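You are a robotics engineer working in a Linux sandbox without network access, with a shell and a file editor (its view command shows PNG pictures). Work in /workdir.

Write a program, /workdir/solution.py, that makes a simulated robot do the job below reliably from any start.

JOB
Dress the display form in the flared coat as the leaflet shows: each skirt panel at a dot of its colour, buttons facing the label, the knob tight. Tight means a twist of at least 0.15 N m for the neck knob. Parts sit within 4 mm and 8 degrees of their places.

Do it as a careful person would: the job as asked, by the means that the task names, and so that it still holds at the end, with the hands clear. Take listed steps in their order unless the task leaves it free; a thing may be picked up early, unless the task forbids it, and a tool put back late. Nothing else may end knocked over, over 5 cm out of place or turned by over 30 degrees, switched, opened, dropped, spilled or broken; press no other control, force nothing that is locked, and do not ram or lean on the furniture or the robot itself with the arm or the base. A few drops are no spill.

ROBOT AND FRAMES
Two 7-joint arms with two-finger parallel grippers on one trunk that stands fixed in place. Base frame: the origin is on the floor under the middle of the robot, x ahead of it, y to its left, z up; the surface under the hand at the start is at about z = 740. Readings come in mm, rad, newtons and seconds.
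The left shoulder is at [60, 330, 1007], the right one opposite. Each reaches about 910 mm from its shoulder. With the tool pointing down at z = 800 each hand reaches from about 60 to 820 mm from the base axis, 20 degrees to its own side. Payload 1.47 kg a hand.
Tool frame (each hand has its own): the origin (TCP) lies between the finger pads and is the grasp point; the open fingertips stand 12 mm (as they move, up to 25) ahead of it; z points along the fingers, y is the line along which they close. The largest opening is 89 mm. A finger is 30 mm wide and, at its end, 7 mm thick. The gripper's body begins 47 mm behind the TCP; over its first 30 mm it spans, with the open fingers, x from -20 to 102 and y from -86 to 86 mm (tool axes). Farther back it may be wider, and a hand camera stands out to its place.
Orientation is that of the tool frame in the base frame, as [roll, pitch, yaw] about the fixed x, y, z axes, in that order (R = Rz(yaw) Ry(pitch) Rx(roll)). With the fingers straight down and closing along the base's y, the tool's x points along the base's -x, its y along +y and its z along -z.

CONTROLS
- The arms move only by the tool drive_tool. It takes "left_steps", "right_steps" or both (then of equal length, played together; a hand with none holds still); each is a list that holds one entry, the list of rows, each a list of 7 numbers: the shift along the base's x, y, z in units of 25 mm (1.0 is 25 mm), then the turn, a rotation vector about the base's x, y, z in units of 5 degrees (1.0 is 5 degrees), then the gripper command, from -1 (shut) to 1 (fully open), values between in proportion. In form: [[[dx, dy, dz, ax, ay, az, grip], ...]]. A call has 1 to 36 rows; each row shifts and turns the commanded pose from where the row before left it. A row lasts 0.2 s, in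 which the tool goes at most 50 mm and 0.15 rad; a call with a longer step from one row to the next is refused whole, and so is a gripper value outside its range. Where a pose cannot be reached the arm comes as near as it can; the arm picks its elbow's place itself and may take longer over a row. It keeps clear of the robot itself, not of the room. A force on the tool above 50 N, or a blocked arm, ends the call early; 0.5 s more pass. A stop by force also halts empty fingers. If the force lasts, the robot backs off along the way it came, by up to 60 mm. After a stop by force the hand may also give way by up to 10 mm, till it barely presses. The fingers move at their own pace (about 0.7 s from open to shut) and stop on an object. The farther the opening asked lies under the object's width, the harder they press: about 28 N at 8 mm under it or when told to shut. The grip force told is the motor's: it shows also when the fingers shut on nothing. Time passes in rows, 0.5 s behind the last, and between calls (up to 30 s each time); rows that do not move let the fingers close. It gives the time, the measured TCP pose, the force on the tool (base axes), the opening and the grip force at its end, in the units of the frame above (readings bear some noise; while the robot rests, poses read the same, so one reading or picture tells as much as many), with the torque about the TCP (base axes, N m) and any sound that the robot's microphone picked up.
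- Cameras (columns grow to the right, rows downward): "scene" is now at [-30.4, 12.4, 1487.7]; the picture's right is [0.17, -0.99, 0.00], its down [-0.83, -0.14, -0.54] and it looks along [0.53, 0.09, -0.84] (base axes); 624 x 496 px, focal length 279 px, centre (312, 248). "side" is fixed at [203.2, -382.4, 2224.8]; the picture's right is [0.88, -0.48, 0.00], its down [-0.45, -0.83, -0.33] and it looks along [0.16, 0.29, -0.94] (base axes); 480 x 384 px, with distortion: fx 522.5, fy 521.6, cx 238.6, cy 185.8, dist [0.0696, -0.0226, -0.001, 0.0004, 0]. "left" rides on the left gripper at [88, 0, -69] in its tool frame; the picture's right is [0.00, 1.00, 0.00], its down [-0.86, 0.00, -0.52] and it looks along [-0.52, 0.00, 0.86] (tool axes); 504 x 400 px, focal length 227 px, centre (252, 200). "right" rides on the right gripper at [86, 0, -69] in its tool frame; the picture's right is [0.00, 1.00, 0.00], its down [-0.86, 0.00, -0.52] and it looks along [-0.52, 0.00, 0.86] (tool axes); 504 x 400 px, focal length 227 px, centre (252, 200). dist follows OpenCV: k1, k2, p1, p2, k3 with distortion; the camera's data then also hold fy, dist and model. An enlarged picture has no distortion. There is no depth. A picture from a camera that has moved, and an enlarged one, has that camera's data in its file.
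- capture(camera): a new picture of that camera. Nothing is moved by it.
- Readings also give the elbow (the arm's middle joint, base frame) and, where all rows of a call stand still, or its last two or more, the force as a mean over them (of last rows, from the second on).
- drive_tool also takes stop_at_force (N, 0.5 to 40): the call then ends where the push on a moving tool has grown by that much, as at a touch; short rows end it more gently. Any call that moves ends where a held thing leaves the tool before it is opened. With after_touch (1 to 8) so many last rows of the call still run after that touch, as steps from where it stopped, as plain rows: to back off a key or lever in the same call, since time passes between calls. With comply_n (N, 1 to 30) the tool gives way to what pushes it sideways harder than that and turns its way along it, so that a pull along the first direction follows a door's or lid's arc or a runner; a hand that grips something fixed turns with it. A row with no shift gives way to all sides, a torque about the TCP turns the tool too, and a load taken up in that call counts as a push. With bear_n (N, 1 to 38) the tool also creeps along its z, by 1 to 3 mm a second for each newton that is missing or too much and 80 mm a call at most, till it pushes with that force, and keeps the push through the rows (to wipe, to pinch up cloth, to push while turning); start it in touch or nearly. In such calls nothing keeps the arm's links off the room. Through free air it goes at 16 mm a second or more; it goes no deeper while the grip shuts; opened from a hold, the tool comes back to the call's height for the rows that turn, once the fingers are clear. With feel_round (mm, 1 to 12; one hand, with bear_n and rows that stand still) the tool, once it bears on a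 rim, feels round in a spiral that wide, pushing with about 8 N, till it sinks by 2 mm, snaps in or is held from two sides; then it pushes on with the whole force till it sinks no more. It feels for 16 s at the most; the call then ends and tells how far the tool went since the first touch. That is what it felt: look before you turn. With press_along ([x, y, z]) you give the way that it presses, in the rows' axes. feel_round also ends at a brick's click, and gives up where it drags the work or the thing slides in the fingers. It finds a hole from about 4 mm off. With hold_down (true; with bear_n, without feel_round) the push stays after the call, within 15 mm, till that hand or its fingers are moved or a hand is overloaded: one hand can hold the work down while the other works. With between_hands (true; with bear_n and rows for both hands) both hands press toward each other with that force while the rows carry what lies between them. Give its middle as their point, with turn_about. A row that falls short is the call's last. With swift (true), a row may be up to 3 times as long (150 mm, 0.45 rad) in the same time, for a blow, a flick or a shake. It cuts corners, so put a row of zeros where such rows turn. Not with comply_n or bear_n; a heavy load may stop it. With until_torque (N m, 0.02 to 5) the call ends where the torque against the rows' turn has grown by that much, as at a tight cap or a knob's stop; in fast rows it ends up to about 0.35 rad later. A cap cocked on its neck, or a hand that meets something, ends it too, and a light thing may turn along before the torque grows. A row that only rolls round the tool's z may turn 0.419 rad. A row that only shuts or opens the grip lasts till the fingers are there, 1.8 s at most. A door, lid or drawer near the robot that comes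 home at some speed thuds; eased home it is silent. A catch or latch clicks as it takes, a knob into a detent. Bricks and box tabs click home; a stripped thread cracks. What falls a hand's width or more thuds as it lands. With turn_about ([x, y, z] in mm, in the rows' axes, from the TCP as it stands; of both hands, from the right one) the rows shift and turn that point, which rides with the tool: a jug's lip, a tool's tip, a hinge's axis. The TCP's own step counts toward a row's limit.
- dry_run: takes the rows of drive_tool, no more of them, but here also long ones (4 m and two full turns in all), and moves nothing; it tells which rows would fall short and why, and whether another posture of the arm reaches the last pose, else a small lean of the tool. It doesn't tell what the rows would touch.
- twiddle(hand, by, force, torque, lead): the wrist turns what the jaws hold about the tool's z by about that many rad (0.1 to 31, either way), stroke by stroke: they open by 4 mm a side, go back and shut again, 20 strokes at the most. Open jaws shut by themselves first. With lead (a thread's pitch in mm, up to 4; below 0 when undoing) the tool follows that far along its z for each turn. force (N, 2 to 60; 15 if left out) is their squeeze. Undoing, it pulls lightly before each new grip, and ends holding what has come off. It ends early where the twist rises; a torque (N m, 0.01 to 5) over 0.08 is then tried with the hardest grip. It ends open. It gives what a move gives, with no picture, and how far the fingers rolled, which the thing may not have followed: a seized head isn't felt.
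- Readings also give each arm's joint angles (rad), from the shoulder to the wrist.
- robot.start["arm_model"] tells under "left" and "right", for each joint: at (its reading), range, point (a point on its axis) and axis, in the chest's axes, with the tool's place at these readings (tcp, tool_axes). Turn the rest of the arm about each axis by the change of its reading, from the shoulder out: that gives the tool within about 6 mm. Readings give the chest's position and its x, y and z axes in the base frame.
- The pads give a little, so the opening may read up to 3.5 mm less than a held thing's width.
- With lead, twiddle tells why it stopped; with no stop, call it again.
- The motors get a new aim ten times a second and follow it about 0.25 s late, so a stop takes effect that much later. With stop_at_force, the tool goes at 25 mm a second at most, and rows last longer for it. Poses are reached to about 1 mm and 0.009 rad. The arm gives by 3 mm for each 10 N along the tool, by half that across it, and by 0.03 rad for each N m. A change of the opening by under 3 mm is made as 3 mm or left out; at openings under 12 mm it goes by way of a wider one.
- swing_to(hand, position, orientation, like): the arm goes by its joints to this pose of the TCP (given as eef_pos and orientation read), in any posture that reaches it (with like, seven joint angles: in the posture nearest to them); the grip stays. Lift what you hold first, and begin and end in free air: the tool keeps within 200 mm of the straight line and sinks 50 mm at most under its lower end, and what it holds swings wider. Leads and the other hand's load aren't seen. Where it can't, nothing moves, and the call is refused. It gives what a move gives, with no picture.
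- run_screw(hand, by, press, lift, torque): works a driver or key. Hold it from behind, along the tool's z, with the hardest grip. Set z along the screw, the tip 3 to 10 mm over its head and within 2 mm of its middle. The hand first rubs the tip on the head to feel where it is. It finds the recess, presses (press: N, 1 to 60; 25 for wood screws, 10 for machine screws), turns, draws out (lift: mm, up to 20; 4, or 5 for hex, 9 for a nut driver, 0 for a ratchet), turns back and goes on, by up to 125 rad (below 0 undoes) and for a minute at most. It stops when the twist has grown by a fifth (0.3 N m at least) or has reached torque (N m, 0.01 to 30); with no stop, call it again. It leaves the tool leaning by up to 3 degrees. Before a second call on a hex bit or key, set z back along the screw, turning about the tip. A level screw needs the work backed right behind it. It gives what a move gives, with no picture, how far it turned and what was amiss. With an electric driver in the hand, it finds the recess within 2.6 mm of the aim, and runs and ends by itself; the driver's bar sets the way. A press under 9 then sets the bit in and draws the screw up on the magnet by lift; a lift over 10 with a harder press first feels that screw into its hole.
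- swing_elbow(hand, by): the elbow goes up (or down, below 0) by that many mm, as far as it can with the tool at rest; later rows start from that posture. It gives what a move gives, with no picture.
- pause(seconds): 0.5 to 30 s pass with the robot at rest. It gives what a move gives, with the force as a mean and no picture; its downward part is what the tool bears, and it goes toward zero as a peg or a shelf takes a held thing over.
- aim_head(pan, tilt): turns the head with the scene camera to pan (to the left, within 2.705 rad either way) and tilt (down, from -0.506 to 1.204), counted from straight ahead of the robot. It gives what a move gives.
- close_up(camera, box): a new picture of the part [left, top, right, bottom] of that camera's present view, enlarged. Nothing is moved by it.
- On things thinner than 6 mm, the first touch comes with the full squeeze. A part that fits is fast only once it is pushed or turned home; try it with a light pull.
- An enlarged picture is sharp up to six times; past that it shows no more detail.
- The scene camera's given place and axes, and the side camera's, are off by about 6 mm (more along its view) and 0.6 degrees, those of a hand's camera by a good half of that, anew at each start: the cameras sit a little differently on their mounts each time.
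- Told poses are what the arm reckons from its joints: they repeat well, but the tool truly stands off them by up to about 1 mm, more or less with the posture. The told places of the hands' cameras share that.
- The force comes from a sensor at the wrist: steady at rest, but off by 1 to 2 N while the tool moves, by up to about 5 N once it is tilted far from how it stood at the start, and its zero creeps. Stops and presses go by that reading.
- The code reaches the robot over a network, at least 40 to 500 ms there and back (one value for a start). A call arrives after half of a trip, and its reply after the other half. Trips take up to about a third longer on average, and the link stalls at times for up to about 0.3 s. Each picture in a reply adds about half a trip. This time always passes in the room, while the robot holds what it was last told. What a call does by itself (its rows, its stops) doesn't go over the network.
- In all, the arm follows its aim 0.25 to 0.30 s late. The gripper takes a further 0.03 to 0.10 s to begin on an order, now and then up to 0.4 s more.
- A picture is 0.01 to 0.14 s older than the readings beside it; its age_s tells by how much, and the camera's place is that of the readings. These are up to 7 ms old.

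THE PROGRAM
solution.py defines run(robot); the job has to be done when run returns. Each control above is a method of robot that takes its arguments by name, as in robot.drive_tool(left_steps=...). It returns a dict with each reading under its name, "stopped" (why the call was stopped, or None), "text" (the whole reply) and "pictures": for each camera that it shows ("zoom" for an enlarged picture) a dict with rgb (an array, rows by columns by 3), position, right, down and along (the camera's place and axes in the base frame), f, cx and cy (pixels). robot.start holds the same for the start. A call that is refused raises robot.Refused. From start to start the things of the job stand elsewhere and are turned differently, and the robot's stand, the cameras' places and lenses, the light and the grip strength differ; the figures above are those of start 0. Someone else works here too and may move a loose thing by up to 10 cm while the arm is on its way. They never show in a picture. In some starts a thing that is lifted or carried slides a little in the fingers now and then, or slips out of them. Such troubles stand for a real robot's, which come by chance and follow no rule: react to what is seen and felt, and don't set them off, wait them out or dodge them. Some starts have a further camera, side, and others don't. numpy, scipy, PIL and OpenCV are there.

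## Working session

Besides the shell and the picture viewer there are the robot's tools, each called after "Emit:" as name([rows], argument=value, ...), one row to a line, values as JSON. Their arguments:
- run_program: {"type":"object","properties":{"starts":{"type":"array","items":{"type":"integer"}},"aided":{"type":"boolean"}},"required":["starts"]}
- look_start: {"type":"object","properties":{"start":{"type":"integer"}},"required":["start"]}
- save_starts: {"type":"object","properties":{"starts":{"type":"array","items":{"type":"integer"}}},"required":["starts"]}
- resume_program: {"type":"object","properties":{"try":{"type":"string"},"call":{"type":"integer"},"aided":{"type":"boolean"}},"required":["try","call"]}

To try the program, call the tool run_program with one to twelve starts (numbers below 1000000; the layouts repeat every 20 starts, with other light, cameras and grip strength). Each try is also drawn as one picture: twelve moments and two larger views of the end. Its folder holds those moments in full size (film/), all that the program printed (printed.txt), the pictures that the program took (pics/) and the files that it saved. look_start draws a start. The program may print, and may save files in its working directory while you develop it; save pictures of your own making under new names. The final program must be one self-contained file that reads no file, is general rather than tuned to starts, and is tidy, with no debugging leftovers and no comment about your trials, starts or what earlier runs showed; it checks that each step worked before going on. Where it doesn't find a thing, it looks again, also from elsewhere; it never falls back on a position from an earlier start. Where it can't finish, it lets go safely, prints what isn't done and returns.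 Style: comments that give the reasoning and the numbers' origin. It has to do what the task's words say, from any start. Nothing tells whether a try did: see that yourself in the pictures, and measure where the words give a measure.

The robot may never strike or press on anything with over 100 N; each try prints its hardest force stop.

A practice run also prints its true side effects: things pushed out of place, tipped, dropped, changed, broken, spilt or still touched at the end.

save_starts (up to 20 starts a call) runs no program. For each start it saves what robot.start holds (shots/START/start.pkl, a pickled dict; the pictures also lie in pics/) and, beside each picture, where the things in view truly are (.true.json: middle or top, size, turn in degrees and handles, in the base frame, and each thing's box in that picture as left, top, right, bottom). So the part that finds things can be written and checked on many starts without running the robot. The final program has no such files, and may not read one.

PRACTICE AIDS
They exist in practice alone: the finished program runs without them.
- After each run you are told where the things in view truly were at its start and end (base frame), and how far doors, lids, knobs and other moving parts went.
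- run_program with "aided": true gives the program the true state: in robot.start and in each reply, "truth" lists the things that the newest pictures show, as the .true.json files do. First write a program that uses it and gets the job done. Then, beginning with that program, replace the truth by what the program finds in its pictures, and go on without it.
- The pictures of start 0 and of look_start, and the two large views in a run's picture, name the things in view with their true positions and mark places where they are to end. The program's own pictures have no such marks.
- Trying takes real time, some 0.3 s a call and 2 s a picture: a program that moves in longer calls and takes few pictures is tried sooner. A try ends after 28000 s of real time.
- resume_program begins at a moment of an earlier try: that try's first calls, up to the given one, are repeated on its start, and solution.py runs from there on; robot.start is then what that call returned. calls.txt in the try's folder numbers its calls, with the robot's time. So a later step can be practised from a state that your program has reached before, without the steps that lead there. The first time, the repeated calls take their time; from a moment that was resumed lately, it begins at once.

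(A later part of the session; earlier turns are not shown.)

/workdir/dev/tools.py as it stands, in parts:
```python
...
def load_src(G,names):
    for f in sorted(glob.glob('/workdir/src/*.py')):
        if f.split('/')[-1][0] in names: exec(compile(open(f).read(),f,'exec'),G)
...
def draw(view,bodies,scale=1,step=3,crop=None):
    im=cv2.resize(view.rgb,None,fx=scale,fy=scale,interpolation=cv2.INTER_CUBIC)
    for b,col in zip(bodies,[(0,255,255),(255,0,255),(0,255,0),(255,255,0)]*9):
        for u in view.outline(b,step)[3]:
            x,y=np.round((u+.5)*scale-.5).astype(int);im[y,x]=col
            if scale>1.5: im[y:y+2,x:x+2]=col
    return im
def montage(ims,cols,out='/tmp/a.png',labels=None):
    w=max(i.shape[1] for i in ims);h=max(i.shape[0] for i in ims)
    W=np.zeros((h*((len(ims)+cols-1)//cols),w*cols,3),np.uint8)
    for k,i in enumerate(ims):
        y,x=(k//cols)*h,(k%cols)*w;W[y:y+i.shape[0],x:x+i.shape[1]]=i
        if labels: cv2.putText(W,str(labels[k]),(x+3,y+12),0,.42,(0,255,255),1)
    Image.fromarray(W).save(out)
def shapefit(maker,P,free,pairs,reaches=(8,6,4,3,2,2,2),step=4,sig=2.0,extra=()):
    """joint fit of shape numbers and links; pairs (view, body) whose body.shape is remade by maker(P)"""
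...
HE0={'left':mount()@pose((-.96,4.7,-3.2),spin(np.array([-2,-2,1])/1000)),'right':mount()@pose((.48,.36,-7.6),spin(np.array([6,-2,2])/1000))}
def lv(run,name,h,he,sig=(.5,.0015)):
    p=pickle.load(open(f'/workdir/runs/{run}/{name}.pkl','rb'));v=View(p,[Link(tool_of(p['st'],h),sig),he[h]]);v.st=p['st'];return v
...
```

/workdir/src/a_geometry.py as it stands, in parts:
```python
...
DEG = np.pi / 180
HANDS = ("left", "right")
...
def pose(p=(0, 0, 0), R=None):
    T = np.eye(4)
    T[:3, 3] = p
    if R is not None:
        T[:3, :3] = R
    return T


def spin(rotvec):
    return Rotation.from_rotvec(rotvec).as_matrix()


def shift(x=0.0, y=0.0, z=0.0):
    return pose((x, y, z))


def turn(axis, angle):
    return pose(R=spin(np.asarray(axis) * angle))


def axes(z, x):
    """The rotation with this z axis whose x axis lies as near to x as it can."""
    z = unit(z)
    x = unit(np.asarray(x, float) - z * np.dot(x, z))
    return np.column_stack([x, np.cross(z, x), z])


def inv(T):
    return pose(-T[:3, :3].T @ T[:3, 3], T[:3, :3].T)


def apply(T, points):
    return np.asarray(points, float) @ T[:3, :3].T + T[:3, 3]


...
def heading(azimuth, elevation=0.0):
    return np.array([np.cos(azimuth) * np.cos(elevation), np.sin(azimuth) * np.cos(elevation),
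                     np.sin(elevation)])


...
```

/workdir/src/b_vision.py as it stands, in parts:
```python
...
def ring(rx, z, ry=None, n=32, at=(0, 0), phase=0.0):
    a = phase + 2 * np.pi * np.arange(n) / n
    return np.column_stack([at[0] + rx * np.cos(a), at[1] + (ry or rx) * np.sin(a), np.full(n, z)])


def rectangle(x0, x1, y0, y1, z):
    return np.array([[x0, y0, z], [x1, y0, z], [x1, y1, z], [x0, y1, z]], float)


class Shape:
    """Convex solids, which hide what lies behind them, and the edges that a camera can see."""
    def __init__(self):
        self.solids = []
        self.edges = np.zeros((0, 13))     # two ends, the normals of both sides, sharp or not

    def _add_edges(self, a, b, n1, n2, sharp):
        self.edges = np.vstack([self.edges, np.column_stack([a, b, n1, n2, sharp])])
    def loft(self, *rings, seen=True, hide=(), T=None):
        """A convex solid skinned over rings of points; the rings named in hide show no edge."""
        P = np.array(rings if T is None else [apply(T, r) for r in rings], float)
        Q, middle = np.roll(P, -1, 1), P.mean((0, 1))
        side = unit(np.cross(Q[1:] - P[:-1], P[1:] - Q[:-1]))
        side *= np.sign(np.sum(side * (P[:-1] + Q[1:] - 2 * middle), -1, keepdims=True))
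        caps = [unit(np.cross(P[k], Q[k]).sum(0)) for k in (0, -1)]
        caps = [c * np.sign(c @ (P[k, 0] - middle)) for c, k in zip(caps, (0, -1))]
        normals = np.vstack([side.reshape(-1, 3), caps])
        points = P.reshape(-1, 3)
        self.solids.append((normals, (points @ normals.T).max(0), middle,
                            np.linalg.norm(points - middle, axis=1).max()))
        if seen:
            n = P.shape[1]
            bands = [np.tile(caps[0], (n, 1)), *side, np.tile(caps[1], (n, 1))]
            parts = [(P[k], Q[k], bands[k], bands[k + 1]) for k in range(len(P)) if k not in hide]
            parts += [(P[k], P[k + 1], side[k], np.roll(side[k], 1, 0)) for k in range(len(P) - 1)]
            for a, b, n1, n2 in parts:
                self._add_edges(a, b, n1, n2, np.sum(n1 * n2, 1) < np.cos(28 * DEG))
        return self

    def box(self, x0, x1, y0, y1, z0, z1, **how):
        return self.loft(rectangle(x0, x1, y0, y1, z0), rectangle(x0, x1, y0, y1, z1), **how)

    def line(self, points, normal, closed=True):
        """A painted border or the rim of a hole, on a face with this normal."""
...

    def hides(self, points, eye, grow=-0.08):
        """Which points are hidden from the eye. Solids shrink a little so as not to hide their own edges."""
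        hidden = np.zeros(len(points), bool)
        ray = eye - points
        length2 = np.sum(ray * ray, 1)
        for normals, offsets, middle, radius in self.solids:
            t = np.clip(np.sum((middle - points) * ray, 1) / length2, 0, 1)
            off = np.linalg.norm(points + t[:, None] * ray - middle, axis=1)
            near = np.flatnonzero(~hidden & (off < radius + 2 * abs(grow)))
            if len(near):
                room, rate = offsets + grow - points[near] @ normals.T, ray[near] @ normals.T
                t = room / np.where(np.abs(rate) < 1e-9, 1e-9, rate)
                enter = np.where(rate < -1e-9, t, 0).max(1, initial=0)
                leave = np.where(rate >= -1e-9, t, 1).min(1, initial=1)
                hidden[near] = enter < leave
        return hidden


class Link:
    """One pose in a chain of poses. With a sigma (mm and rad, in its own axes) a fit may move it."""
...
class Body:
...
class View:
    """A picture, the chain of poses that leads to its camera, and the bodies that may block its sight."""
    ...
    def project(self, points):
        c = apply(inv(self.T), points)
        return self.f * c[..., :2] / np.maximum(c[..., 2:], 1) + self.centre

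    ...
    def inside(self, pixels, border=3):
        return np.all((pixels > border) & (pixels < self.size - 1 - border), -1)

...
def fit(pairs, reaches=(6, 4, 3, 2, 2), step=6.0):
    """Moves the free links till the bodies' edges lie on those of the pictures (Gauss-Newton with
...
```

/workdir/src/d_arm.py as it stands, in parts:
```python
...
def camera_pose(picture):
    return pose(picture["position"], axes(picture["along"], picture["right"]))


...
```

View /tmp/a.png

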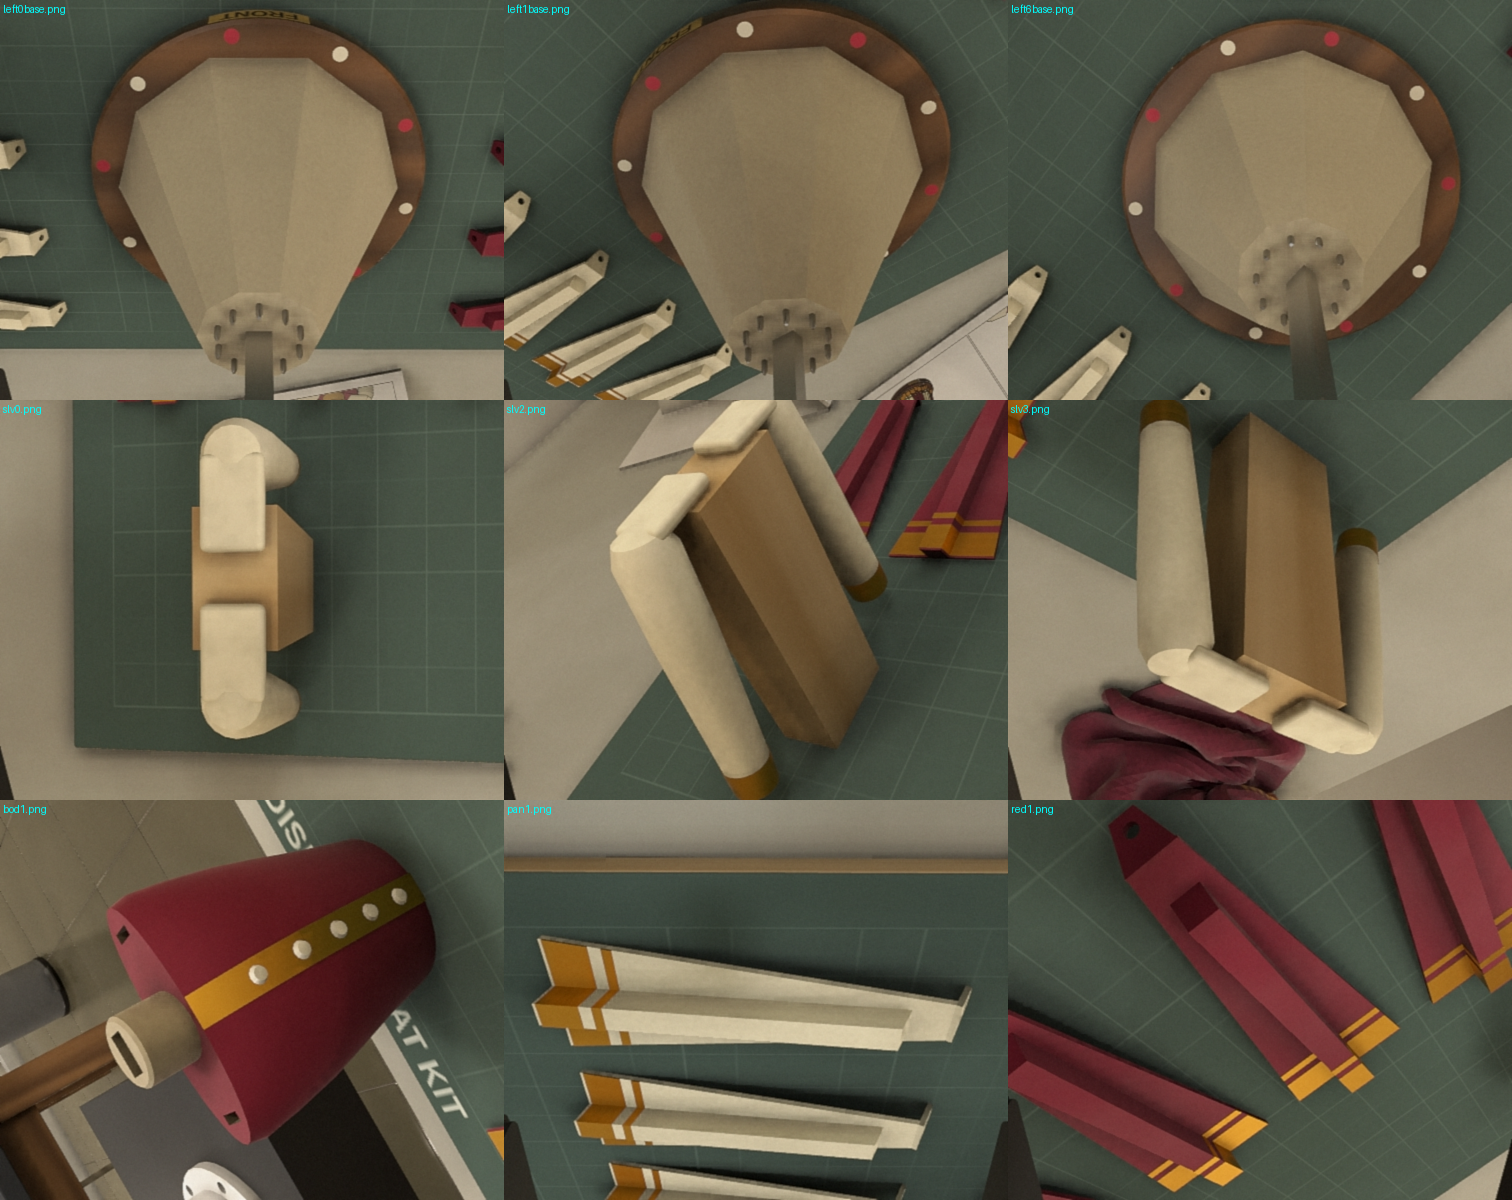

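```bash
cd /workdir; cat > /tmp/d.py <<'EOF'
exec(open('/workdir/dev/tools.py').read())
import json
def truth(s):
    T={}
    for f in glob.glob(f'shots/{s}/pics/*.true.json'):
        for t in json.load(open(f))['things']: T[(t['name'],tuple(t['centre']))]=t
    P=[k[1] for k in T if k[0]=='skirt panel'];return np.array([min(p[0] for p in P)+152,(min(p[1] for p in P)+max(p[1] for p in P))/2,0]),T
def ab(c): c=np.log(np.asarray(c,float)+4);return np.array([c[0]-c[1],c[1]-c[2],c[1]])
for s in range(20):
    st=pickle.load(open(f'shots/{s}/start.pkl','rb'));F,T=truth(s)
    for cam in('scene','left','right'):
        p=st['pictures'][cam];v=View(p,[Link(camera_pose(p))])
        def samp(P):
            u=v.project(np.array(P,float));ok=v.inside(u);u=u[ok].round().astype(int)
            return ab(np.median(v.rgb[u[:,1],u[:,0]],0)) if len(u) else np.full(3,np.nan)
        mat=samp([F+[x,y,749] for x in(-180,-150,-120) for y in(-120,-60,0,60,120)])
        tab=samp([F+[-215,y,740] for y in range(-400,400,40)])
        red=samp([F+[-152+66*k,y,755] for k in range(3) for y in(200,215,230)])
        cre=samp([F+[-152+66*k,-y,755] for k in range(3) for y in(200,215,230)])
        cone=samp([F+[-55,y,825] for y in(-10,0,10)])
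        print(s,cam[0],'mat',mat.round(2),'tab',(tab-mat).round(2),'red',(red-mat).round(2),'cream',(cre-mat).round(2),'cone',(cone-mat).round(2))
EOF
python /tmp/d.py
```

```text
0 s mat [-0.11  0.22  4.38] tab [0.18 0.02 0.16] red [ 0.61 -0.14 -0.27] cream [ 0.11  0.07 -0.24] cone [0.26 0.08 0.37]
0 l mat [-0.12  0.17  4.28] tab [ 0.19 -0.01  0.68] red [ 0.98 -0.24 -0.31] cream [0.2  0.04 1.  ] cone [0.25 0.13 0.39]
0 r mat [-0.15  0.17  4.44] tab [ 0.19 -0.05  0.69] red [ 0.89 -0.26 -0.55] cream [0.23 0.04 0.68] cone [0.25 0.08 0.36]
1 s mat [-0.16  0.12  4.57] tab [0.26 0.1  0.39] red [ 0.37 -0.09 -0.45] cream [0.22 0.04 0.65] cone [0.25 0.09 0.43]
1 l mat [-0.22  0.11  4.72] tab [ 0.21 -0.03  0.51] red [ 0.92 -0.24 -0.64] cream [0.24 0.06 0.51] cone [0.25 0.08 0.41]
1 r mat [-0.16  0.14  4.61] tab [ 0.19 -0.04  0.43] red [ 0.84 -0.19 -0.26] cream [0.22 0.03 0.85] cone [0.25 0.08 0.41]
2 s mat [-0.11  0.19  4.33] tab [0.19 0.   0.59] red [ 0.91 -0.26 -0.31] cream [0.21 0.05 0.8 ] cone [0.24 0.1  0.45]
2 l mat [-0.14  0.11  4.58] tab [0.16 0.02 0.6 ] red [ 1.   -0.27 -0.58] cream [0.2  0.1  0.69] cone [0.23 0.13 0.41]
2 r mat [-0.1   0.18  4.42] tab [0.18 0.01 0.59] red [nan nan nan] cream [0.21 0.12 0.64] cone [0.23 0.12 0.49]
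3 s mat [-0.14  0.18  4.5 ] tab [ 0.18 -0.02  0.58] red [ 0.88 -0.24 -0.22] cream [0.25 0.17 0.37] cone [0.23 0.1  0.54]
3 l mat [-0.14  0.17  4.57] tab [ 0.19 -0.02  0.64] red [ 0.96 -0.25 -0.37] cream [0.21 0.07 0.78] cone [0.24 0.1  0.51]
3 r mat [-0.17  0.12  4.36] tab [ 0.2  -0.01  0.59] red [ 0.91 -0.24 -0.46] cream [0.2  0.09 0.89] cone [0.23 0.11 0.56]
4 s mat [-0.16  0.15  4.45] tab [ 0.21 -0.02  0.51] red [ 0.91 -0.25 -0.38] cream [0.24 0.14 0.42] cone [0.25 0.09 0.52]
4 l mat [-0.19  0.16  4.48] tab [ 0.22 -0.03  0.6 ] red [ 0.96 -0.27 -0.74] cream [0.24 0.06 0.57] cone [0.26 0.09 0.51]
4 r mat [-0.11  0.2   4.33] tab [ 0.18 -0.02  0.56] red [ 0.89 -0.23 -0.31] cream [0.23 0.11 0.42] cone [0.23 0.09 0.47]
5 s mat [-0.24  0.16  4.38] tab [ 0.21 -0.06  0.6 ] red [ 1.24 -0.29 -1.01] cream [0.26 0.05 0.67] cone [0.27 0.07 0.45]
5 l mat [-0.17  0.17  4.25] tab [ 0.2  -0.05  0.7 ] red [ 1.   -0.27 -0.58] cream [0.23 0.03 0.81] cone [0.24 0.1  0.41]
5 r mat [-0.16  0.18  4.2 ] tab [ 0.2  -0.03  0.64] red [ 0.89 -0.26 -0.59] cream [0.23 0.1  0.55] cone [0.26 0.09 0.47]
6 s mat [-0.17  0.15  4.58] tab [ 0.19 -0.    0.48] red [ 1.76 -0.47 -1.81] cream [0.22 0.04 0.81] cone [0.25 0.1  0.48]
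6 l mat [-0.08  0.2   4.62] tab [ 0.18 -0.02  0.52] red [ 1.19 -0.29 -1.15] cream [0.23 0.08 0.56] cone [0.23 0.11 0.39]
6 r mat [-0.12  0.18  4.45] tab [ 0.2  -0.02  0.54] red [ 0.96 -0.25 -0.79] cream [0.22 0.08 0.57] cone [0.25 0.09 0.47]
7 s mat [-0.14  0.11  4.47] tab [ 0.2  -0.02  0.55] red [ 0.96 -0.24 -0.7 ] cream [0.24 0.19 0.15] cone [0.22 0.08 0.41]
7 l mat [-0.13  0.11  4.38] tab [nan nan nan] red [ 0.99 -0.25 -0.42] cream [0.2  0.07 0.82] cone [0.21 0.09 0.43]
7 r mat [-0.16  0.11  4.49] tab [nan nan nan] red [nan nan nan] cream [0.22 0.06 0.72] cone [0.22 0.07 0.39]
8 s mat [-0.13  0.19  4.48] tab [ 0.18 -0.02  0.66] red [ 1.64 -0.4  -1.64] cream [0.21 0.06 0.8 ] cone [0.25 0.12 0.44]
8 l mat [-0.17  0.25  4.41] tab [nan nan nan] red [ 1.03 -0.29 -0.65] cream [0.24 0.03 0.81] cone [0.26 0.09 0.43]
8 r mat [-0.12  0.22  4.61] tab [nan nan nan] red [nan nan nan] cream [0.21 0.05 0.79] cone [nan nan nan]
9 s mat [-0.16  0.14  4.42] tab [ 0.2  -0.03  0.53] red [ 0.91 -0.24 -0.31] cream [0.22 0.03 0.89] cone [0.24 0.07 0.52]
9 l mat [-0.17  0.17  4.42] tab [ 0.22 -0.05  0.63] red [ 0.95 -0.27 -0.59] cream [0.24 0.04 0.56] cone [0.28 0.06 0.44]
9 r mat [-0.16  0.13  4.29] tab [ 0.18 -0.01  0.6 ] red [ 0.8  -0.21 -0.39] cream [0.24 0.12 0.33] cone [0.24 0.11 0.5 ]
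10 s mat [-0.13  0.18  4.29] tab [ 0.18 -0.01  0.51] red [ 0.88 -0.23 -0.32] cream [0.21 0.03 0.85] cone [0.23 0.09 0.51]
10 l mat [-0.14  0.16  4.33] tab [ 0.18 -0.01  0.59] red [ 0.97 -0.23 -0.59] cream [0.23 0.09 0.65] cone [0.24 0.12 0.46]
10 r mat [-0.13  0.18  4.42] tab [0.25 0.06 0.44] red [ 0.71 -0.16 -0.6 ] cream [0.22 0.06 0.59] cone [0.24 0.09 0.45]
11 s mat [-0.16  0.12  4.49] tab [ 0.16 -0.03  0.6 ] red [ 0.84 -0.2  -0.38] cream [0.18 0.03 0.98] cone [0.24 0.1  0.36]
11 l mat [-0.16  0.14  4.45] tab [ 0.19 -0.02  0.61] red [ 1.16 -0.37 -1.02] cream [0.19 0.02 0.78] cone [0.24 0.1  0.35]
11 r mat [-0.15  0.15  4.39] tab [ 0.18 -0.    0.6 ] red [ 0.89 -0.21 -0.25] cream [0.19 0.03 0.93] cone [0.24 0.12 0.38]
12 s mat [-0.12  0.18  4.37] tab [ 0.2  -0.    0.62] red [ 0.95 -0.29 -0.59] cream [0.22 0.06 0.61] cone [0.23 0.11 0.46]
12 l mat [-0.15  0.17  4.43] tab [ 0.21 -0.02  0.57] red [ 1.08 -0.28 -0.52] cream [0.23 0.06 0.72] cone [0.26 0.08 0.33]
12 r mat [-0.16  0.18  4.45] tab [ 0.19 -0.03  0.72] red [nan nan nan] cream [0.22 0.05 0.56] cone [nan nan nan]
13 s mat [-0.16  0.21  4.22] tab [ 0.2  -0.03  0.64] red [ 1.09 -0.37 -0.64] cream [0.24 0.08 0.64] cone [0.27 0.08 0.34]
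13 l mat [-0.18  0.17  4.43] tab [nan nan nan] red [ 1.   -0.26 -0.34] cream [0.23 0.06 0.81] cone [0.27 0.1  0.36]
13 r mat [-0.05  0.25  4.44] tab [ 0.19 -0.04  0.68] red [nan nan nan] cream [0.22 0.05 0.87] cone [0.25 0.09 0.37]
14 s mat [-0.2   0.1   4.41] tab [0.23 0.04 0.27] red [ 0.69 -0.15 -0.3 ] cream [0.18 0.03 0.65] cone [0.24 0.1  0.51]
14 l mat [-0.2   0.12  4.55] tab [ 0.21 -0.02  0.6 ] red [ 1.08 -0.28 -0.84] cream [0.23 0.06 0.58] cone [0.25 0.08 0.44]
14 r mat [-0.18  0.13  4.52] tab [ 0.2  -0.01  0.58] red [ 1.16 -0.28 -1.09] cream [0.21 0.1  0.52] cone [0.24 0.05 0.46]
15 s mat [-0.14  0.17  4.52] tab [ 0.17 -0.05  0.56] red [ 1.53 -0.43 -1.39] cream [0.21 0.04 0.74] cone [0.24 0.08 0.43]
15 l mat [-0.18  0.15  4.38] tab [ 0.2  -0.02  0.61] red [ 1.02 -0.26 -0.34] cream [0.21 0.02 0.97] cone [0.25 0.08 0.45]
15 r mat [-0.16  0.13  4.32] tab [ 0.19 -0.03  0.61] red [ 1.06 -0.27 -0.85] cream [0.21 0.08 0.63] cone [0.24 0.09 0.45]
16 s mat [-0.13  0.18  4.43] tab [0.23 0.03 0.27] red [ 0.79 -0.18 -0.44] cream [0.21 0.06 0.46] cone [0.25 0.09 0.47]
16 l mat [-0.16  0.14  4.49] tab [ 0.2  -0.01  0.53] red [ 1.13 -0.21 -1.02] cream [0.23 0.07 0.52] cone [0.26 0.09 0.42]
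16 r mat [-0.16  0.17  4.55] tab [ 0.21 -0.01  0.46] red [ 0.93 -0.22 -0.6 ] cream [0.22 0.06 0.84] cone [0.25 0.11 0.48]
17 s mat [-0.16  0.16  4.49] tab [ 0.2  -0.01  0.49] red [ 0.88 -0.24 -0.36] cream [0.21 0.03 0.86] cone [0.24 0.1  0.46]
17 l mat [-0.19  0.17  4.41] tab [ 0.22 -0.03  0.51] red [ 1.61 -0.42 -1.77] cream [0.27 0.12 0.33] cone [0.26 0.09 0.42]
17 r mat [-0.16  0.17  4.48] tab [0.2  0.02 0.44] red [nan nan nan] cream [0.24 0.15 0.33] cone [0.25 0.1  0.45]
18 s mat [-0.16  0.09  4.49] tab [ 0.18 -0.02  0.55] red [ 0.89 -0.18 -0.45] cream [0.21 0.05 0.89] cone [0.22 0.09 0.41]
18 l mat [-0.15  0.11  4.34] tab [ 0.17 -0.02  0.65] red [ 1.01 -0.27 -0.37] cream [0.21 0.04 0.87] cone [0.23 0.07 0.39]
18 r mat [-0.13  0.15  4.39] tab [ 0.19 -0.02  0.6 ] red [ 0.88 -0.19 -0.28] cream [0.22 0.03 0.9 ] cone [0.23 0.07 0.39]
19 s mat [-0.16  0.16  4.63] tab [0.3  0.14 0.27] red [ 0.82 -0.22 -0.57] cream [0.21 0.02 0.54] cone [0.24 0.07 0.44]
19 l mat [-0.19  0.16  4.63] tab [ 0.21 -0.04  0.57] red [ 1.06 -0.28 -0.51] cream [0.24 0.05 0.64] cone [0.25 0.06 0.43]
19 r mat [-0.17  0.14  4.51] tab [ 0.2  -0.03  0.6 ] red [ 0.88 -0.24 -0.45] cream [0.22 0.06 0.79] cone [0.23 0.06 0.49]
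```

```bash
cd /workdir; cat > dev/fitparts2.py <<'EOF'
exec(open('/workdir/dev/tools.py').read())
he={h:Link(HE0[h]) for h in HANDS};RUN='006_start0'
K=53/125
def panel(p):
    s=Shape()
    def sect(z,o0,o1,w): return rectangle(7.5-K*z+o0,7.5-K*z+o1,-w,w,z)
    wid=lambda z:p['w0']+(p['w1']-p['w0'])*(z-p['zt'])/(p['zb']-p['zt'])
    s.loft(sect(p['zt'],p['g'],p['t'],p['w0']),sect(p['zb'],p['g'],p['t'],p['w1']),hide=(0,))
    s.loft(sect(p['zr'],p['t'],p['h0'],p['wr']),sect(p['zb'],p['t'],p['h1'],p['wr']))
    tab=lambda z:np.array([[p['xa'],-p['wa'],z],[p['xb'],-p['wb'],z],[p['xb'],p['wb'],z],[p['xa'],p['wa'],z]])
    s.loft(tab(p['tb']),tab(2))
    s.line(ring(p['rh'],2,n=20),Z)
    N=(1,0,K)
    for k in('s1','s2','s3'):
        z=p[k];x=7.5-K*z;w=wid(z);h=p['h0']+(p['h1']-p['h0'])*(z-p['zr'])/(p['zb']-p['zr'])
        s.line([(x+h,-p['wr'],z),(x+h,p['wr'],z)],N,False)
        for g in(-1,1):
            s.line([(x+p['t'],g*p['wr'],z),(x+p['t'],g*w,z)],N,False);s.line([(x+p['t'],g*p['wr'],z),(x+h,g*p['wr'],z)],g*Y,False)
    return s
if 'p' in sys.argv:
    P=dict(zt=0,zb=-120.7,g=.24,t=2.34,w0=8.4,w1=25,zr=-12,h0=12,h1=12,wr=5,xa=-5.6,wa=4.1,xb=9.8,wb=8.35,tb=0,rh=2.25,s1=-106.6,s2=-102.6,s3=-99.7)
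    T=pose((358.2,-33.7,754.7),spin(-Z*np.pi/2)@spin(-Y*62*DEG))@shift(0,0,-2)
    b=Body(panel(P),Link(T,(3,.05)));N=[f'pan{i}' for i in range(7)]+['tab0','tab1','tab2'];V=[lv(RUN,n,'right',he) for n in N]
    pairs=[(v,b) for v in V]
    shapefit(panel,P,[k for k in P if k not in('zt',)],pairs,reaches=(4,3,3,2,2));print(b.T,np.degrees(np.arccos(b.T[2,2])))
    montage([draw(V[i],[b],1.2) for i in(0,1,3,7,8,9)],3)
ZS=[0,14,28,42,54,64,74]
def bodice(p):
    s=Shape();rings=[ring(p[f'a{i}'],z,p[f'b{i}']) for i,z in enumerate(ZS)]+[ring(p['at'],p['zt'],p['bt'])]
    s.loft(*rings,hide=range(1,len(ZS)))
    s.loft(ring(p['rn'],p['zt']),ring(p['rn'],p['zn']-1),ring(p['rn2'],p['zn']))
    s.line(rectangle(-p['bx'],p['bx'],-p['by'],p['by'],p['zn']),Z)
    for g in(-1,1):
        s.line(rectangle(-p['sx'],p['sx'],g*p['sc']-p['sy'],g*p['sc']+p['sy'],p['zt']),Z)
        s.line([(r[0,0]+p['po'],g*p['pw'],r[0,2]) for r in rings],X,False)
    return s
if 'b' in sys.argv:
    P=dict(zt=82.4,at=13.5,bt=38.5,rn=11,rn2=10,zn=100,bx=4.1,by=6.6,sx=4.3,sy=1.7,sc=30.1,pw=5,po=.3)
    for i,(a,c) in enumerate([(22.9,26.9),(25,29.6),(26.6,32.5),(27.7,35.5),(26.8,37.5),(24.6,38.75),(19.9,39.9)]):P[f'a{i}']=a;P[f'b{i}']=c
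    b=Body(bodice(P),Link(pose((335.5,472,749),spin(Z*2*DEG)),(3,3,.03,.002,.002,.05)));N=[f'bod{i}' for i in range(6)]+['bodtop0','bodtop1'];V=[lv(RUN,n,'left',he) for n in N]
    pairs=[(v,b) for v in V]
    fit(pairs[:6],(8,6,4))
    shapefit(bodice,P,list(P),pairs,reaches=(6,4,3,3,2,2),sig=1.);print(b.T)
    montage([draw(V[i],[b],1.2) for i in(1,2,3,5,6,7)],3)
EOF
python dev/fitparts2.py p; cp /tmp/a.png /tmp/b.png; python dev/fitparts2.py b
```

```text
zb=-120.68(0.15) g=0.23(0.03) t=2.33(0.03) w0=8.36(0.01) w1=25.05(0.04) zr=-11.98(0.03) h0=12.03(0.04) h1=11.97(0.04) wr=5.07(0.01) xa=-5.57(0.03) wa=4.11(0.02) xb=9.83(0.03) wb=8.37(0.02) tb=-0.04(0.01) rh=2.26(0.02) s1=-106.63(0.14) s2=-102.55(0.13) s3=-99.67(0.13)
share [0.98 0.98 0.99 0.92 0.99 0.97 0.96 0.91 0.96 0.98]
[[ -0.003   1.     -0.001 358.208]
 [ -0.471  -0.001   0.882 -35.491]
 [  0.882   0.003   0.471 753.805]
 [  0.      0.      0.      1.   ]] 61.90831270387045
zt=82.68(0.08) at=13.50(0.01) bt=38.46(0.04) rn=11.04(0.01) rn2=9.99(0.01) zn=99.68(0.09) bx=3.94(0.01) by=6.43(0.02) sx=4.27(0.02) sy=1.57(0.01) sc=29.95(0.03) pw=5.08(0.02) po=0.18(0.06) a0=23.05(0.07) b0=26.87(0.08) a1=24.73(0.08) b1=29.12(0.49) a2=26.28(0.07) b2=32.06(0.87) a3=27.55(0.06) b3=35.06(0.07) a4=26.71(0.06) b4=37.25(0.06) a5=24.44(0.06) b5=38.52(0.06) a6=19.69(0.08) b6=39.63(0.07)
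share [0.88 0.99 0.94 0.96 0.97 0.94 0.93 0.94]
[[  0.999  -0.036  -0.001 337.254]
 [  0.036   0.999   0.001 471.988]
 [  0.001  -0.001   1.    749.   ]
 [  0.      0.      0.      1.   ]]
```

View /tmp/a.png

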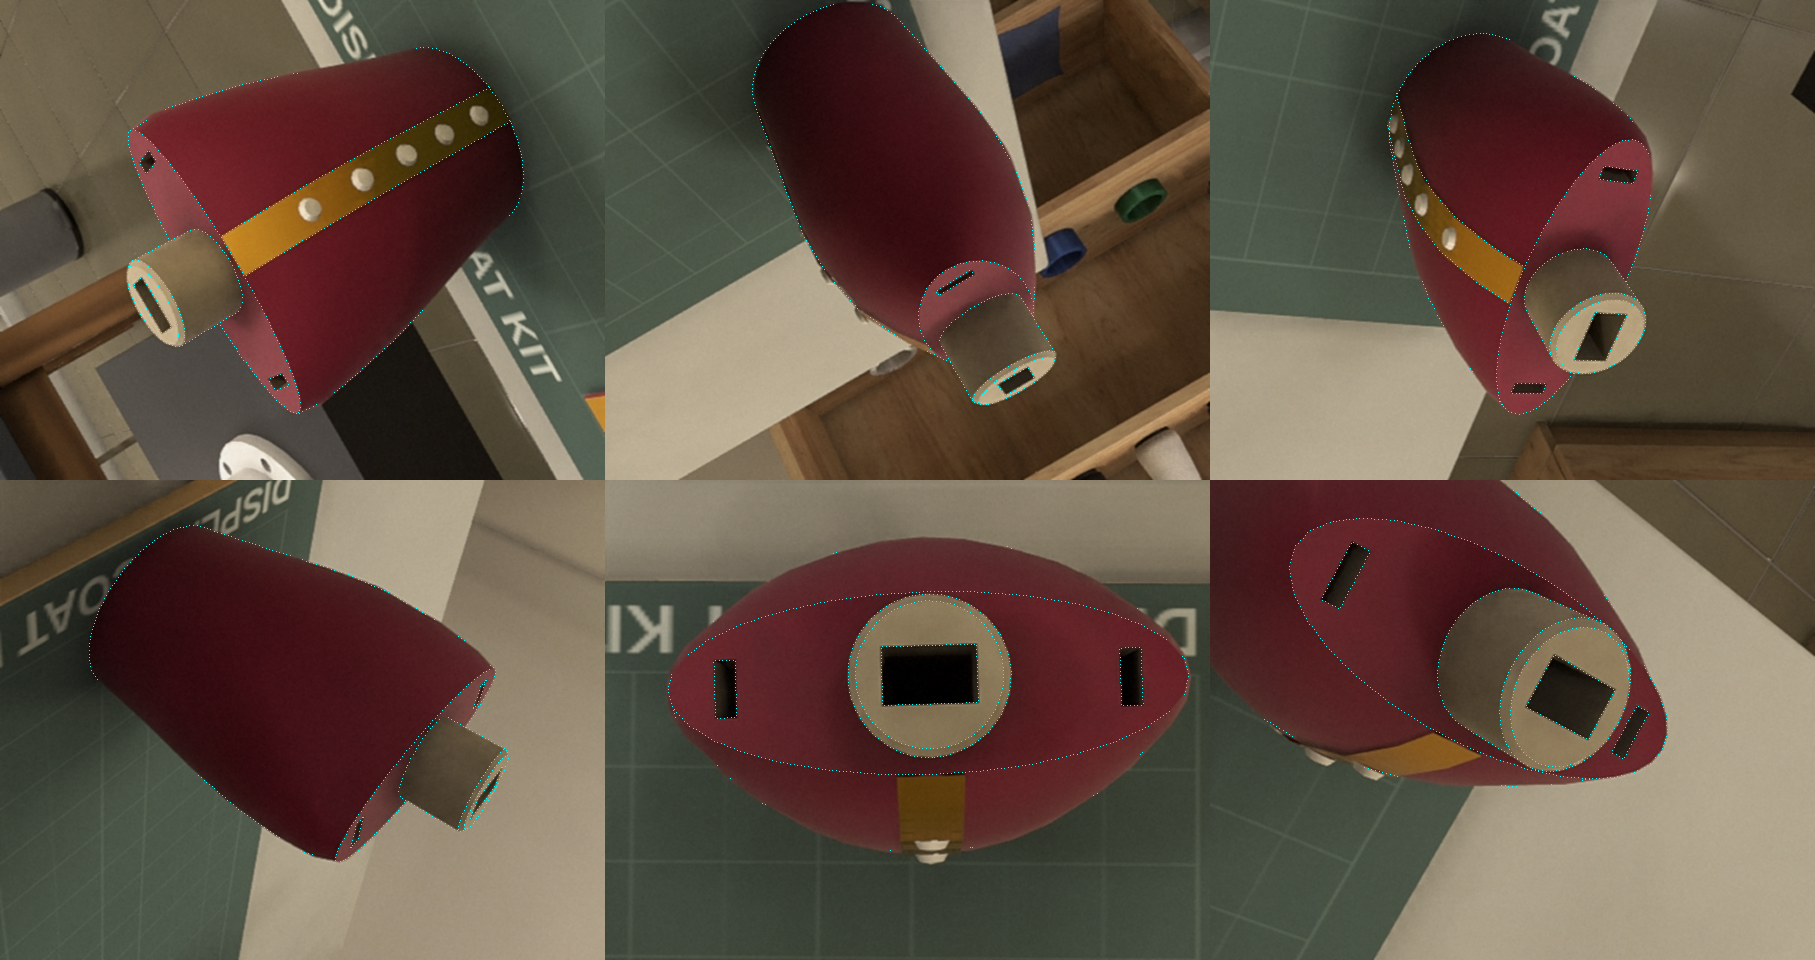

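```bash
cd /workdir; python - <<'EOF'
import re
s=open('src/b_vision.py').read()
s=s.replace('''        self.edges = np.zeros((0, 13))     # two ends, the normals of both sides, sharp or not
''','''        self.edges = np.zeros((0, 13))     # two ends, the normals of both sides, sharp or not
        self.hoops = []                    # each solid's rings of corners
''')
s=s.replace('''        if seen:
            n = P.shape[1]''','''        self.hoops.append(P)
        if seen:
            n = P.shape[1]''')
s=s.replace('''    def hides(self, points, eye, grow=-0.08):''','''    def skin(self, pitch):
        """Points all over the surface, about one in each cube of that pitch."""
        points = []
        for P in self.hoops:
            hoops = [np.broadcast_to(P[0].mean(0), P[0].shape), *P, np.broadcast_to(P[-1].mean(0), P[0].shape)]
            for a, b in zip(hoops, hoops[1:]):
                band = np.linspace(a, b, int(1.5 * np.linalg.norm(b - a, axis=1).max() / pitch) + 2)
                beside = np.roll(band, 1, 1)
                count = int(1.5 * np.linalg.norm(beside - band, axis=2).max() / pitch) + 2
                points.append(np.linspace(band, beside, count).reshape(-1, 3))
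        points = np.vstack(points)
        return points[np.unique(np.round(points / pitch) @ [1e8, 1e4, 1], return_index=True)[1]]

    def distance(self, points):
        """How far points lie outside the solids, at least: the farthest of a solid's planes."""
        least = np.full(points.shape[:-1], 500.0)
        for normals, offsets, middle, radius in self.solids:
            d = np.linalg.norm(points - middle, axis=-1) - radius
            near = d < 90
            d[near] = np.maximum(d[near], (points[near] @ normals.T - offsets).max(-1, initial=-99))
            least = np.minimum(least, d)
        return least

    def hides(self, points, eye, grow=-0.08):''')
open('src/b_vision.py','w').write(s)
EOF
cat > src/c_parts.py <<'EOF'
# ---------------------------------------------------------------------------------------------
# The kit. All sizes were measured by fitting these shapes to enlarged pictures.
# ---------------------------------------------------------------------------------------------

RED, GOLD, BROWN, WOOD, PALE, GREEN, ANY = range(7)
FLARE = 53 / 125            # the form's cone narrows from 80 to 27 mm over its 125 mm
FACE = 36 * DEG             # and has ten faces
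BASE, WAIST, STUD_END = 16.0, 125.0, 255.0


class Kind:
    """A kind of thing. paint gives the colour of points on it, downs the ways that it can lie (what
    points down, in its own axes), and period the turn about its z after which it looks the same."""

    def __init__(self, name, shape, paint, downs=(-Z,), period=2 * np.pi, bulk=None, pitch=1.5):
        self.name, self.shape, self.period, self.bulk = name, shape, period, bulk or shape
        self.skin = shape.skin(pitch)
        self.colours = paint(*self.skin.T)
        self.middle = (self.skin.min(0) + self.skin.max(0)) / 2
        self.radius = np.linalg.norm(self.skin - self.middle, axis=1).max()
        self.rests = []     # poses on the level z = 0, with the middle over the origin
        for down in downs:
            T = pose(R=axes(-np.array(down, float), X if abs(down[0]) < 0.99 else Z).T) @ pose(-self.middle)
            self.rests.append(shift(z=-apply(T, self.skin)[:, 2].min()) @ T)


def form_shape():
    corner = 1 / np.cos(FACE / 2)
    s = Shape().loft(ring(100, -BASE, n=48), ring(100, -2, n=48), ring(98, 0, n=48))
    s.loft(ring(80 * corner, 0, n=10, phase=FACE / 2), ring(27 * corner, WAIST, n=10, phase=FACE / 2))
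    s.loft(rectangle(-3.5, 3.5, -6, 6, WAIST), rectangle(-3.5, 3.5, -6, 6, 231), rectangle(-2.3, 2.3, -4.8, 4.8, 236))
    s.loft(ring(2.8, 236, n=12), ring(2.8, STUD_END - 1, n=12), ring(1.8, STUD_END, n=12), hide=(0, 1))
    for k in range(10):
        pin = 19.5 * heading(k * FACE)
        s.loft(*(ring(r, WAIST + z, at=pin, n=10) for r, z in ((1.5, 0), (1.5, 5.7), (0.65, 8))), hide=(0, 1))
        s.line(ring(4, 0.3, at=dot(k), n=12), Z)
    return s


def dot(face):
    """Each face's dot lies on the base, 8.7 degrees beside the face's middle."""
    return 92.5 * heading(face * FACE + 8.7 * DEG) + 0.3 * Z


def panel_shape():
    """The origin lies under the hole in the tab; x points outward and z up when the panel hangs."""
    def at(z, out):
        return 7.5 - FLARE * z + out

    def half_width(z):
        return 8.36 - 0.1383 * z

    s, hem, tab = Shape(), -120.7, np.array([[-5.6, -4.1, 0], [9.8, -8.36, 0], [9.8, 8.36, 0], [-5.6, 4.1, 0]])
    s.loft(*(rectangle(at(z, 0.23), at(z, 2.33), -half_width(z), half_width(z), z) for z in (0, hem)), hide=(0,))
    s.loft(*(rectangle(at(z, 2.33), at(z, 12), -5.05, 5.05, z) for z in (-12, hem)))
    s.loft(tab, tab + 2 * Z).line(ring(2.25, 2, n=16), Z)
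    for z in (-106.6, -102.55, -99.7):      # the borders of the gold hem and stripe
        s.line([(at(z, 12), -5, z), (at(z, 12), 5, z)], (1, 0, FLARE), False)
        for side in (-1, 1):
            s.line([(at(z, 2.33), side * 5, z), (at(z, 2.33), side * half_width(z), z)], (1, 0, FLARE), False)
    return s


def bodice_shape():
    """The origin lies in the middle of the waist, and x points toward the buttons."""
    rings = [ring(rx, z, ry) for z, rx, ry in (
        (0, 23.05, 26.9), (14, 24.75, 29.5), (28, 26.3, 32.2), (42, 27.55, 35.05), (54, 26.7, 37.25),
        (64, 24.45, 38.55), (74, 19.7, 39.65), (82.8, 13.5, 38.5))]
    s = Shape().loft(*rings, hide=range(1, 7)).loft(ring(11, 82.8), ring(11, 98.8), ring(10, 99.8))
    s.line(rectangle(-3.95, 3.95, -6.45, 6.45, 99.8), Z)
    for side in (-1, 1):
        s.line(rectangle(-4.3, 4.3, side * 30 - 1.6, side * 30 + 1.6, 82.8), Z)
        s.line([(r[0, 0] + 0.2, side * 5.05, r[0, 2]) for r in rings], X, False)
    return s


def sleeve_shape(s=None, T=np.eye(4)):
    """The origin lies under the shoulder plate; x points outward."""
    def plate(z, inset):
        x, y = -4.84 + inset, 8.9 - inset
        return np.array([[x + 1.5, -y, z], [22, -y, z], [22, y, z], [x + 1.5, y, z], [x, y - 1.5, z], [x, 1.5 - y, z]])

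    tube = T @ shift(22) @ turn(Y, -10.4 * DEG)
    s = (s or Shape()).loft(plate(0, 0), plate(4, 0), plate(5, 1), hide=(1,), T=T)
    s.loft(ring(8.95, -83, n=24), ring(11, -4, n=24), ring(9, 3, n=24), hide=(1,), T=tube)
    return s.loft(ring(8.1, -95, n=24), ring(8.9, -83, n=24), T=tube)


STAND = (-12, 12, -20, 20, 0, 111.4)
HOOKS = [shift(0, side * 12, 111.4) @ turn(Z, side * np.pi / 2) @ turn(Y, 1.5 * DEG) for side in (-1, 1)]


def ring_shape(profile, bore):
    s = Shape().loft(*(ring(r, z) for z, r in profile), hide=range(1, len(profile) - 1))
    return s.line(ring(bore, profile[-1][0]), Z)


def ring_paint(colour, bore):
    return lambda x, y, z: np.where(np.hypot(x, y) < bore, ANY, colour)


def panel_kind(name, colour):
    # Rib up, it rests on its hem and the tip of its tab; rib down, it tips to either side.
    return Kind(name, panel_shape(), lambda x, y, z: np.where(z < -104, GOLD, colour),
                [(-0.882, 0, -0.471), (0.86, 0.35, 0.37), (0.86, -0.35, 0.37)])


FORM = Kind("form", form_shape(), lambda x, y, z: np.where(z < 0.1, BROWN, np.where(z < WAIST + 0.1, PALE, ANY)),
            period=FACE, pitch=2.5)
PANELS = {RED: panel_kind("red panel", RED), PALE: panel_kind("cream panel", PALE)}
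BELT = Kind("belt", ring_shape([(0, 28.9), (8, 28.9), (12, 27.9)], 8.2), ring_paint(GOLD, 8), period=0)
BODICE = Kind("bodice", bodice_shape(), lambda x, y, z: np.where(
    z > 83.5, PALE, np.where((x > 0) & (np.abs(y) < 5) & (z < 82), GOLD, RED)),
    [-Z, (1, 0, -0.04), (-1, 0, -0.04)], pitch=2.0)
SLEEVE = Kind("sleeve", sleeve_shape(), lambda x, y, z: np.where(z < -82, GOLD, PALE), [Y, -Y])
RACK = Kind("sleeve stand", sleeve_shape(sleeve_shape(Shape().box(*STAND), HOOKS[0]), HOOKS[1]),
            lambda x, y, z: np.where((np.abs(y) < 20.5) & (z < 111.5), WOOD, np.where(z < 29, GOLD, PALE)),
            period=np.pi, bulk=Shape().box(*STAND), pitch=2.0)
COLLAR = Kind("collar", ring_shape([(0, 15.95), (11.8, 15.95)], 12), ring_paint(GOLD, 12), period=0)
DISC = Kind("neck disc", ring_shape([(0, 14.45), (2.5, 15), (6.4, 15), (8.9, 14.45)], 3.5),
            ring_paint(BROWN, 3.5), period=0)
KNOB = Kind("knob", Shape().loft(ring(12.7, 0), ring(12.7, 12), ring(12, 18), ring(6, 21.7), hide=(1, 3))
            .loft(ring(6, 21.7, n=16), ring(3, 26, n=16), hide=(0,)), ring_paint(GOLD, 0), period=0)
EOF
cat > /tmp/d.py <<'EOF'
exec(open('/workdir/dev/tools.py').read())
import time;t=time.time();load_src(globals(),'c');print(time.time()-t)
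he={h:Link(HE0[h]) for h in HANDS}
def stats(kind,T,names,h,run='006_start0'):
    out={}
    for n in names:
        v=lv(run,n,h,he);P=apply(T,kind.skin);u=v.project(P);ok=v.inside(u)&~kind.shape.hides(kind.skin,apply(inv(T),v.T[:3,3]),-.4)
        u=u[ok].round().astype(int);c=np.log(cv2.GaussianBlur(v.rgb,(0,0),1)[u[:,1],u[:,0]]+4.)
        f=np.c_[c[:,0]-c[:,1],c[:,1]-c[:,2],c[:,1]]
        for k in set(kind.colours[ok]):out.setdefault(k,[]).append(f[kind.colours[ok]==k])
    for k,f in out.items():print(kind.name,k,np.percentile(np.vstack(f),[15,50,85],axis=0).T.round(2).tolist())
    print('   skin',len(kind.skin))
stats(FORM,pose((510.2,110,765),spin(Z*np.pi)),['left0base','left1base','left6base'],'left','004_start0')
stats(PANELS[PALE],pose((358.2,-35.5,753.8),spin(-Z*np.pi/2)@spin(-Y*62*DEG)),['pan0','pan1','pan3'],'right')
stats(PANELS[RED],pose((424,255.5,753.8),spin(Z*np.pi/2)@spin(-Y*62*DEG)),['red0','red1'],'left')
stats(BODICE,pose((337.25,472,749),spin(Z*2*DEG)),['bod0','bod1','bod3','bod4'],'left')
stats(RACK,shift(570,475,749),['slv0','slv2','slv3','slv4'],'left')
stats(DISC,shift(530,-305,749),['disc0','disc1','disc2'],'right')
stats(COLLAR,shift(644,-308,749),['knob0','knob1','knob2'],'right')
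stats(KNOB,shift(642,-248.4,749),['knob0','knob1','knob2'],'right')
stats(BELT,pose((322,-312,748.6),axes([-.246,-.171,.954],X)),['belt0','belt2'],'right')
for n,h,box in[('disc0','right',(50,50,100,100)),('belt0','right',(20,50,60,100)),('slv3','left',(120,320,200,380)),('slv3','left',(400,250,450,300))]:
    c=np.log(lv('006_start0',n,h,he).rgb[box[1]:box[3],box[0]:box[2]].reshape(-1,3)+4.);print(n,np.percentile(np.c_[c[:,0]-c[:,1],c[:,1]-c[:,2],c[:,1]],[15,50,85],axis=0).T.round(2).tolist())
EOF
python /tmp/d.py
```

```text
0.05587935447692871
form 2 [[0.12, 0.28, 0.35], [0.23, 0.32, 0.4], [3.97, 4.13, 4.33]]
form 4 [[0.11, 0.12, 0.14], [0.24, 0.27, 0.29], [4.7, 4.84, 4.91]]
form 6 [[0.06, 0.11, 0.13], [0.2, 0.24, 0.26], [4.23, 4.51, 4.66]]
   skin 21413
cream panel 1 [[0.1, 0.32, 0.37], [0.24, 0.93, 1.17], [4.51, 4.67, 4.93]]
cream panel 4 [[0.06, 0.07, 0.09], [0.19, 0.21, 0.24], [4.84, 5.11, 5.26]]
   skin 6163
red panel 0 [[0.55, 0.86, 0.98], [-0.13, -0.07, 0.07], [3.53, 3.83, 4.04]]
red panel 1 [[0.28, 0.35, 0.47], [0.34, 1.0, 1.15], [4.22, 4.89, 5.13]]
   skin 6163
bodice 0 [[0.35, 0.75, 1.09], [-0.12, 0.0, 0.12], [3.26, 3.74, 4.19]]
bodice 1 [[0.11, 0.25, 0.41], [0.23, 1.0, 1.46], [3.93, 4.29, 4.87]]
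bodice 4 [[0.12, 0.17, 0.26], [0.21, 0.26, 0.31], [4.26, 4.56, 5.04]]
   skin 5883
sleeve stand 1 [[0.09, 0.17, 0.32], [0.26, 0.49, 1.43], [3.81, 4.03, 4.48]]
sleeve stand 3 [[0.2, 0.23, 0.27], [0.36, 0.42, 0.51], [4.11, 4.47, 4.65]]
sleeve stand 4 [[0.08, 0.1, 0.13], [0.22, 0.25, 0.29], [4.51, 4.87, 5.16]]
   skin 8276
neck disc 2 [[0.16, 0.27, 0.32], [0.21, 0.32, 0.38], [3.83, 4.41, 4.6]]
neck disc 6 [[-0.06, 0.3, 0.43], [0.19, 0.31, 0.45], [2.73, 3.33, 3.96]]
   skin 1002
collar 1 [[0.12, 0.27, 0.35], [0.41, 0.91, 1.39], [3.83, 4.14, 4.67]]
collar 6 [[-0.12, 0.32, 0.41], [0.1, 1.2, 1.5], [3.56, 3.81, 4.51]]
   skin 1298
knob 1 [[-0.1, 0.13, 0.29], [0.19, 0.73, 1.03], [3.89, 4.28, 4.79]]
   skin 1243
belt 1 [[0.22, 0.31, 0.33], [0.53, 1.04, 1.12], [4.22, 4.97, 5.15]]
belt 6 [[-0.14, 0.0, 0.36], [0.05, 0.15, 1.04], [2.2, 3.69, 4.21]]
   skin 3322
disc0 [[-0.16, -0.15, -0.14], [0.12, 0.13, 0.14], [4.57, 4.6, 4.62]]
belt0 [[0.03, 0.03, 0.04], [0.11, 0.12, 0.12], [5.02, 5.06, 5.09]]
slv3 [[0.53, 0.81, 0.87], [-0.14, -0.1, -0.02], [3.14, 3.58, 3.99]]
slv3 [[0.06, 0.07, 0.08], [0.15, 0.16, 0.16], [5.1, 5.11, 5.12]]
```

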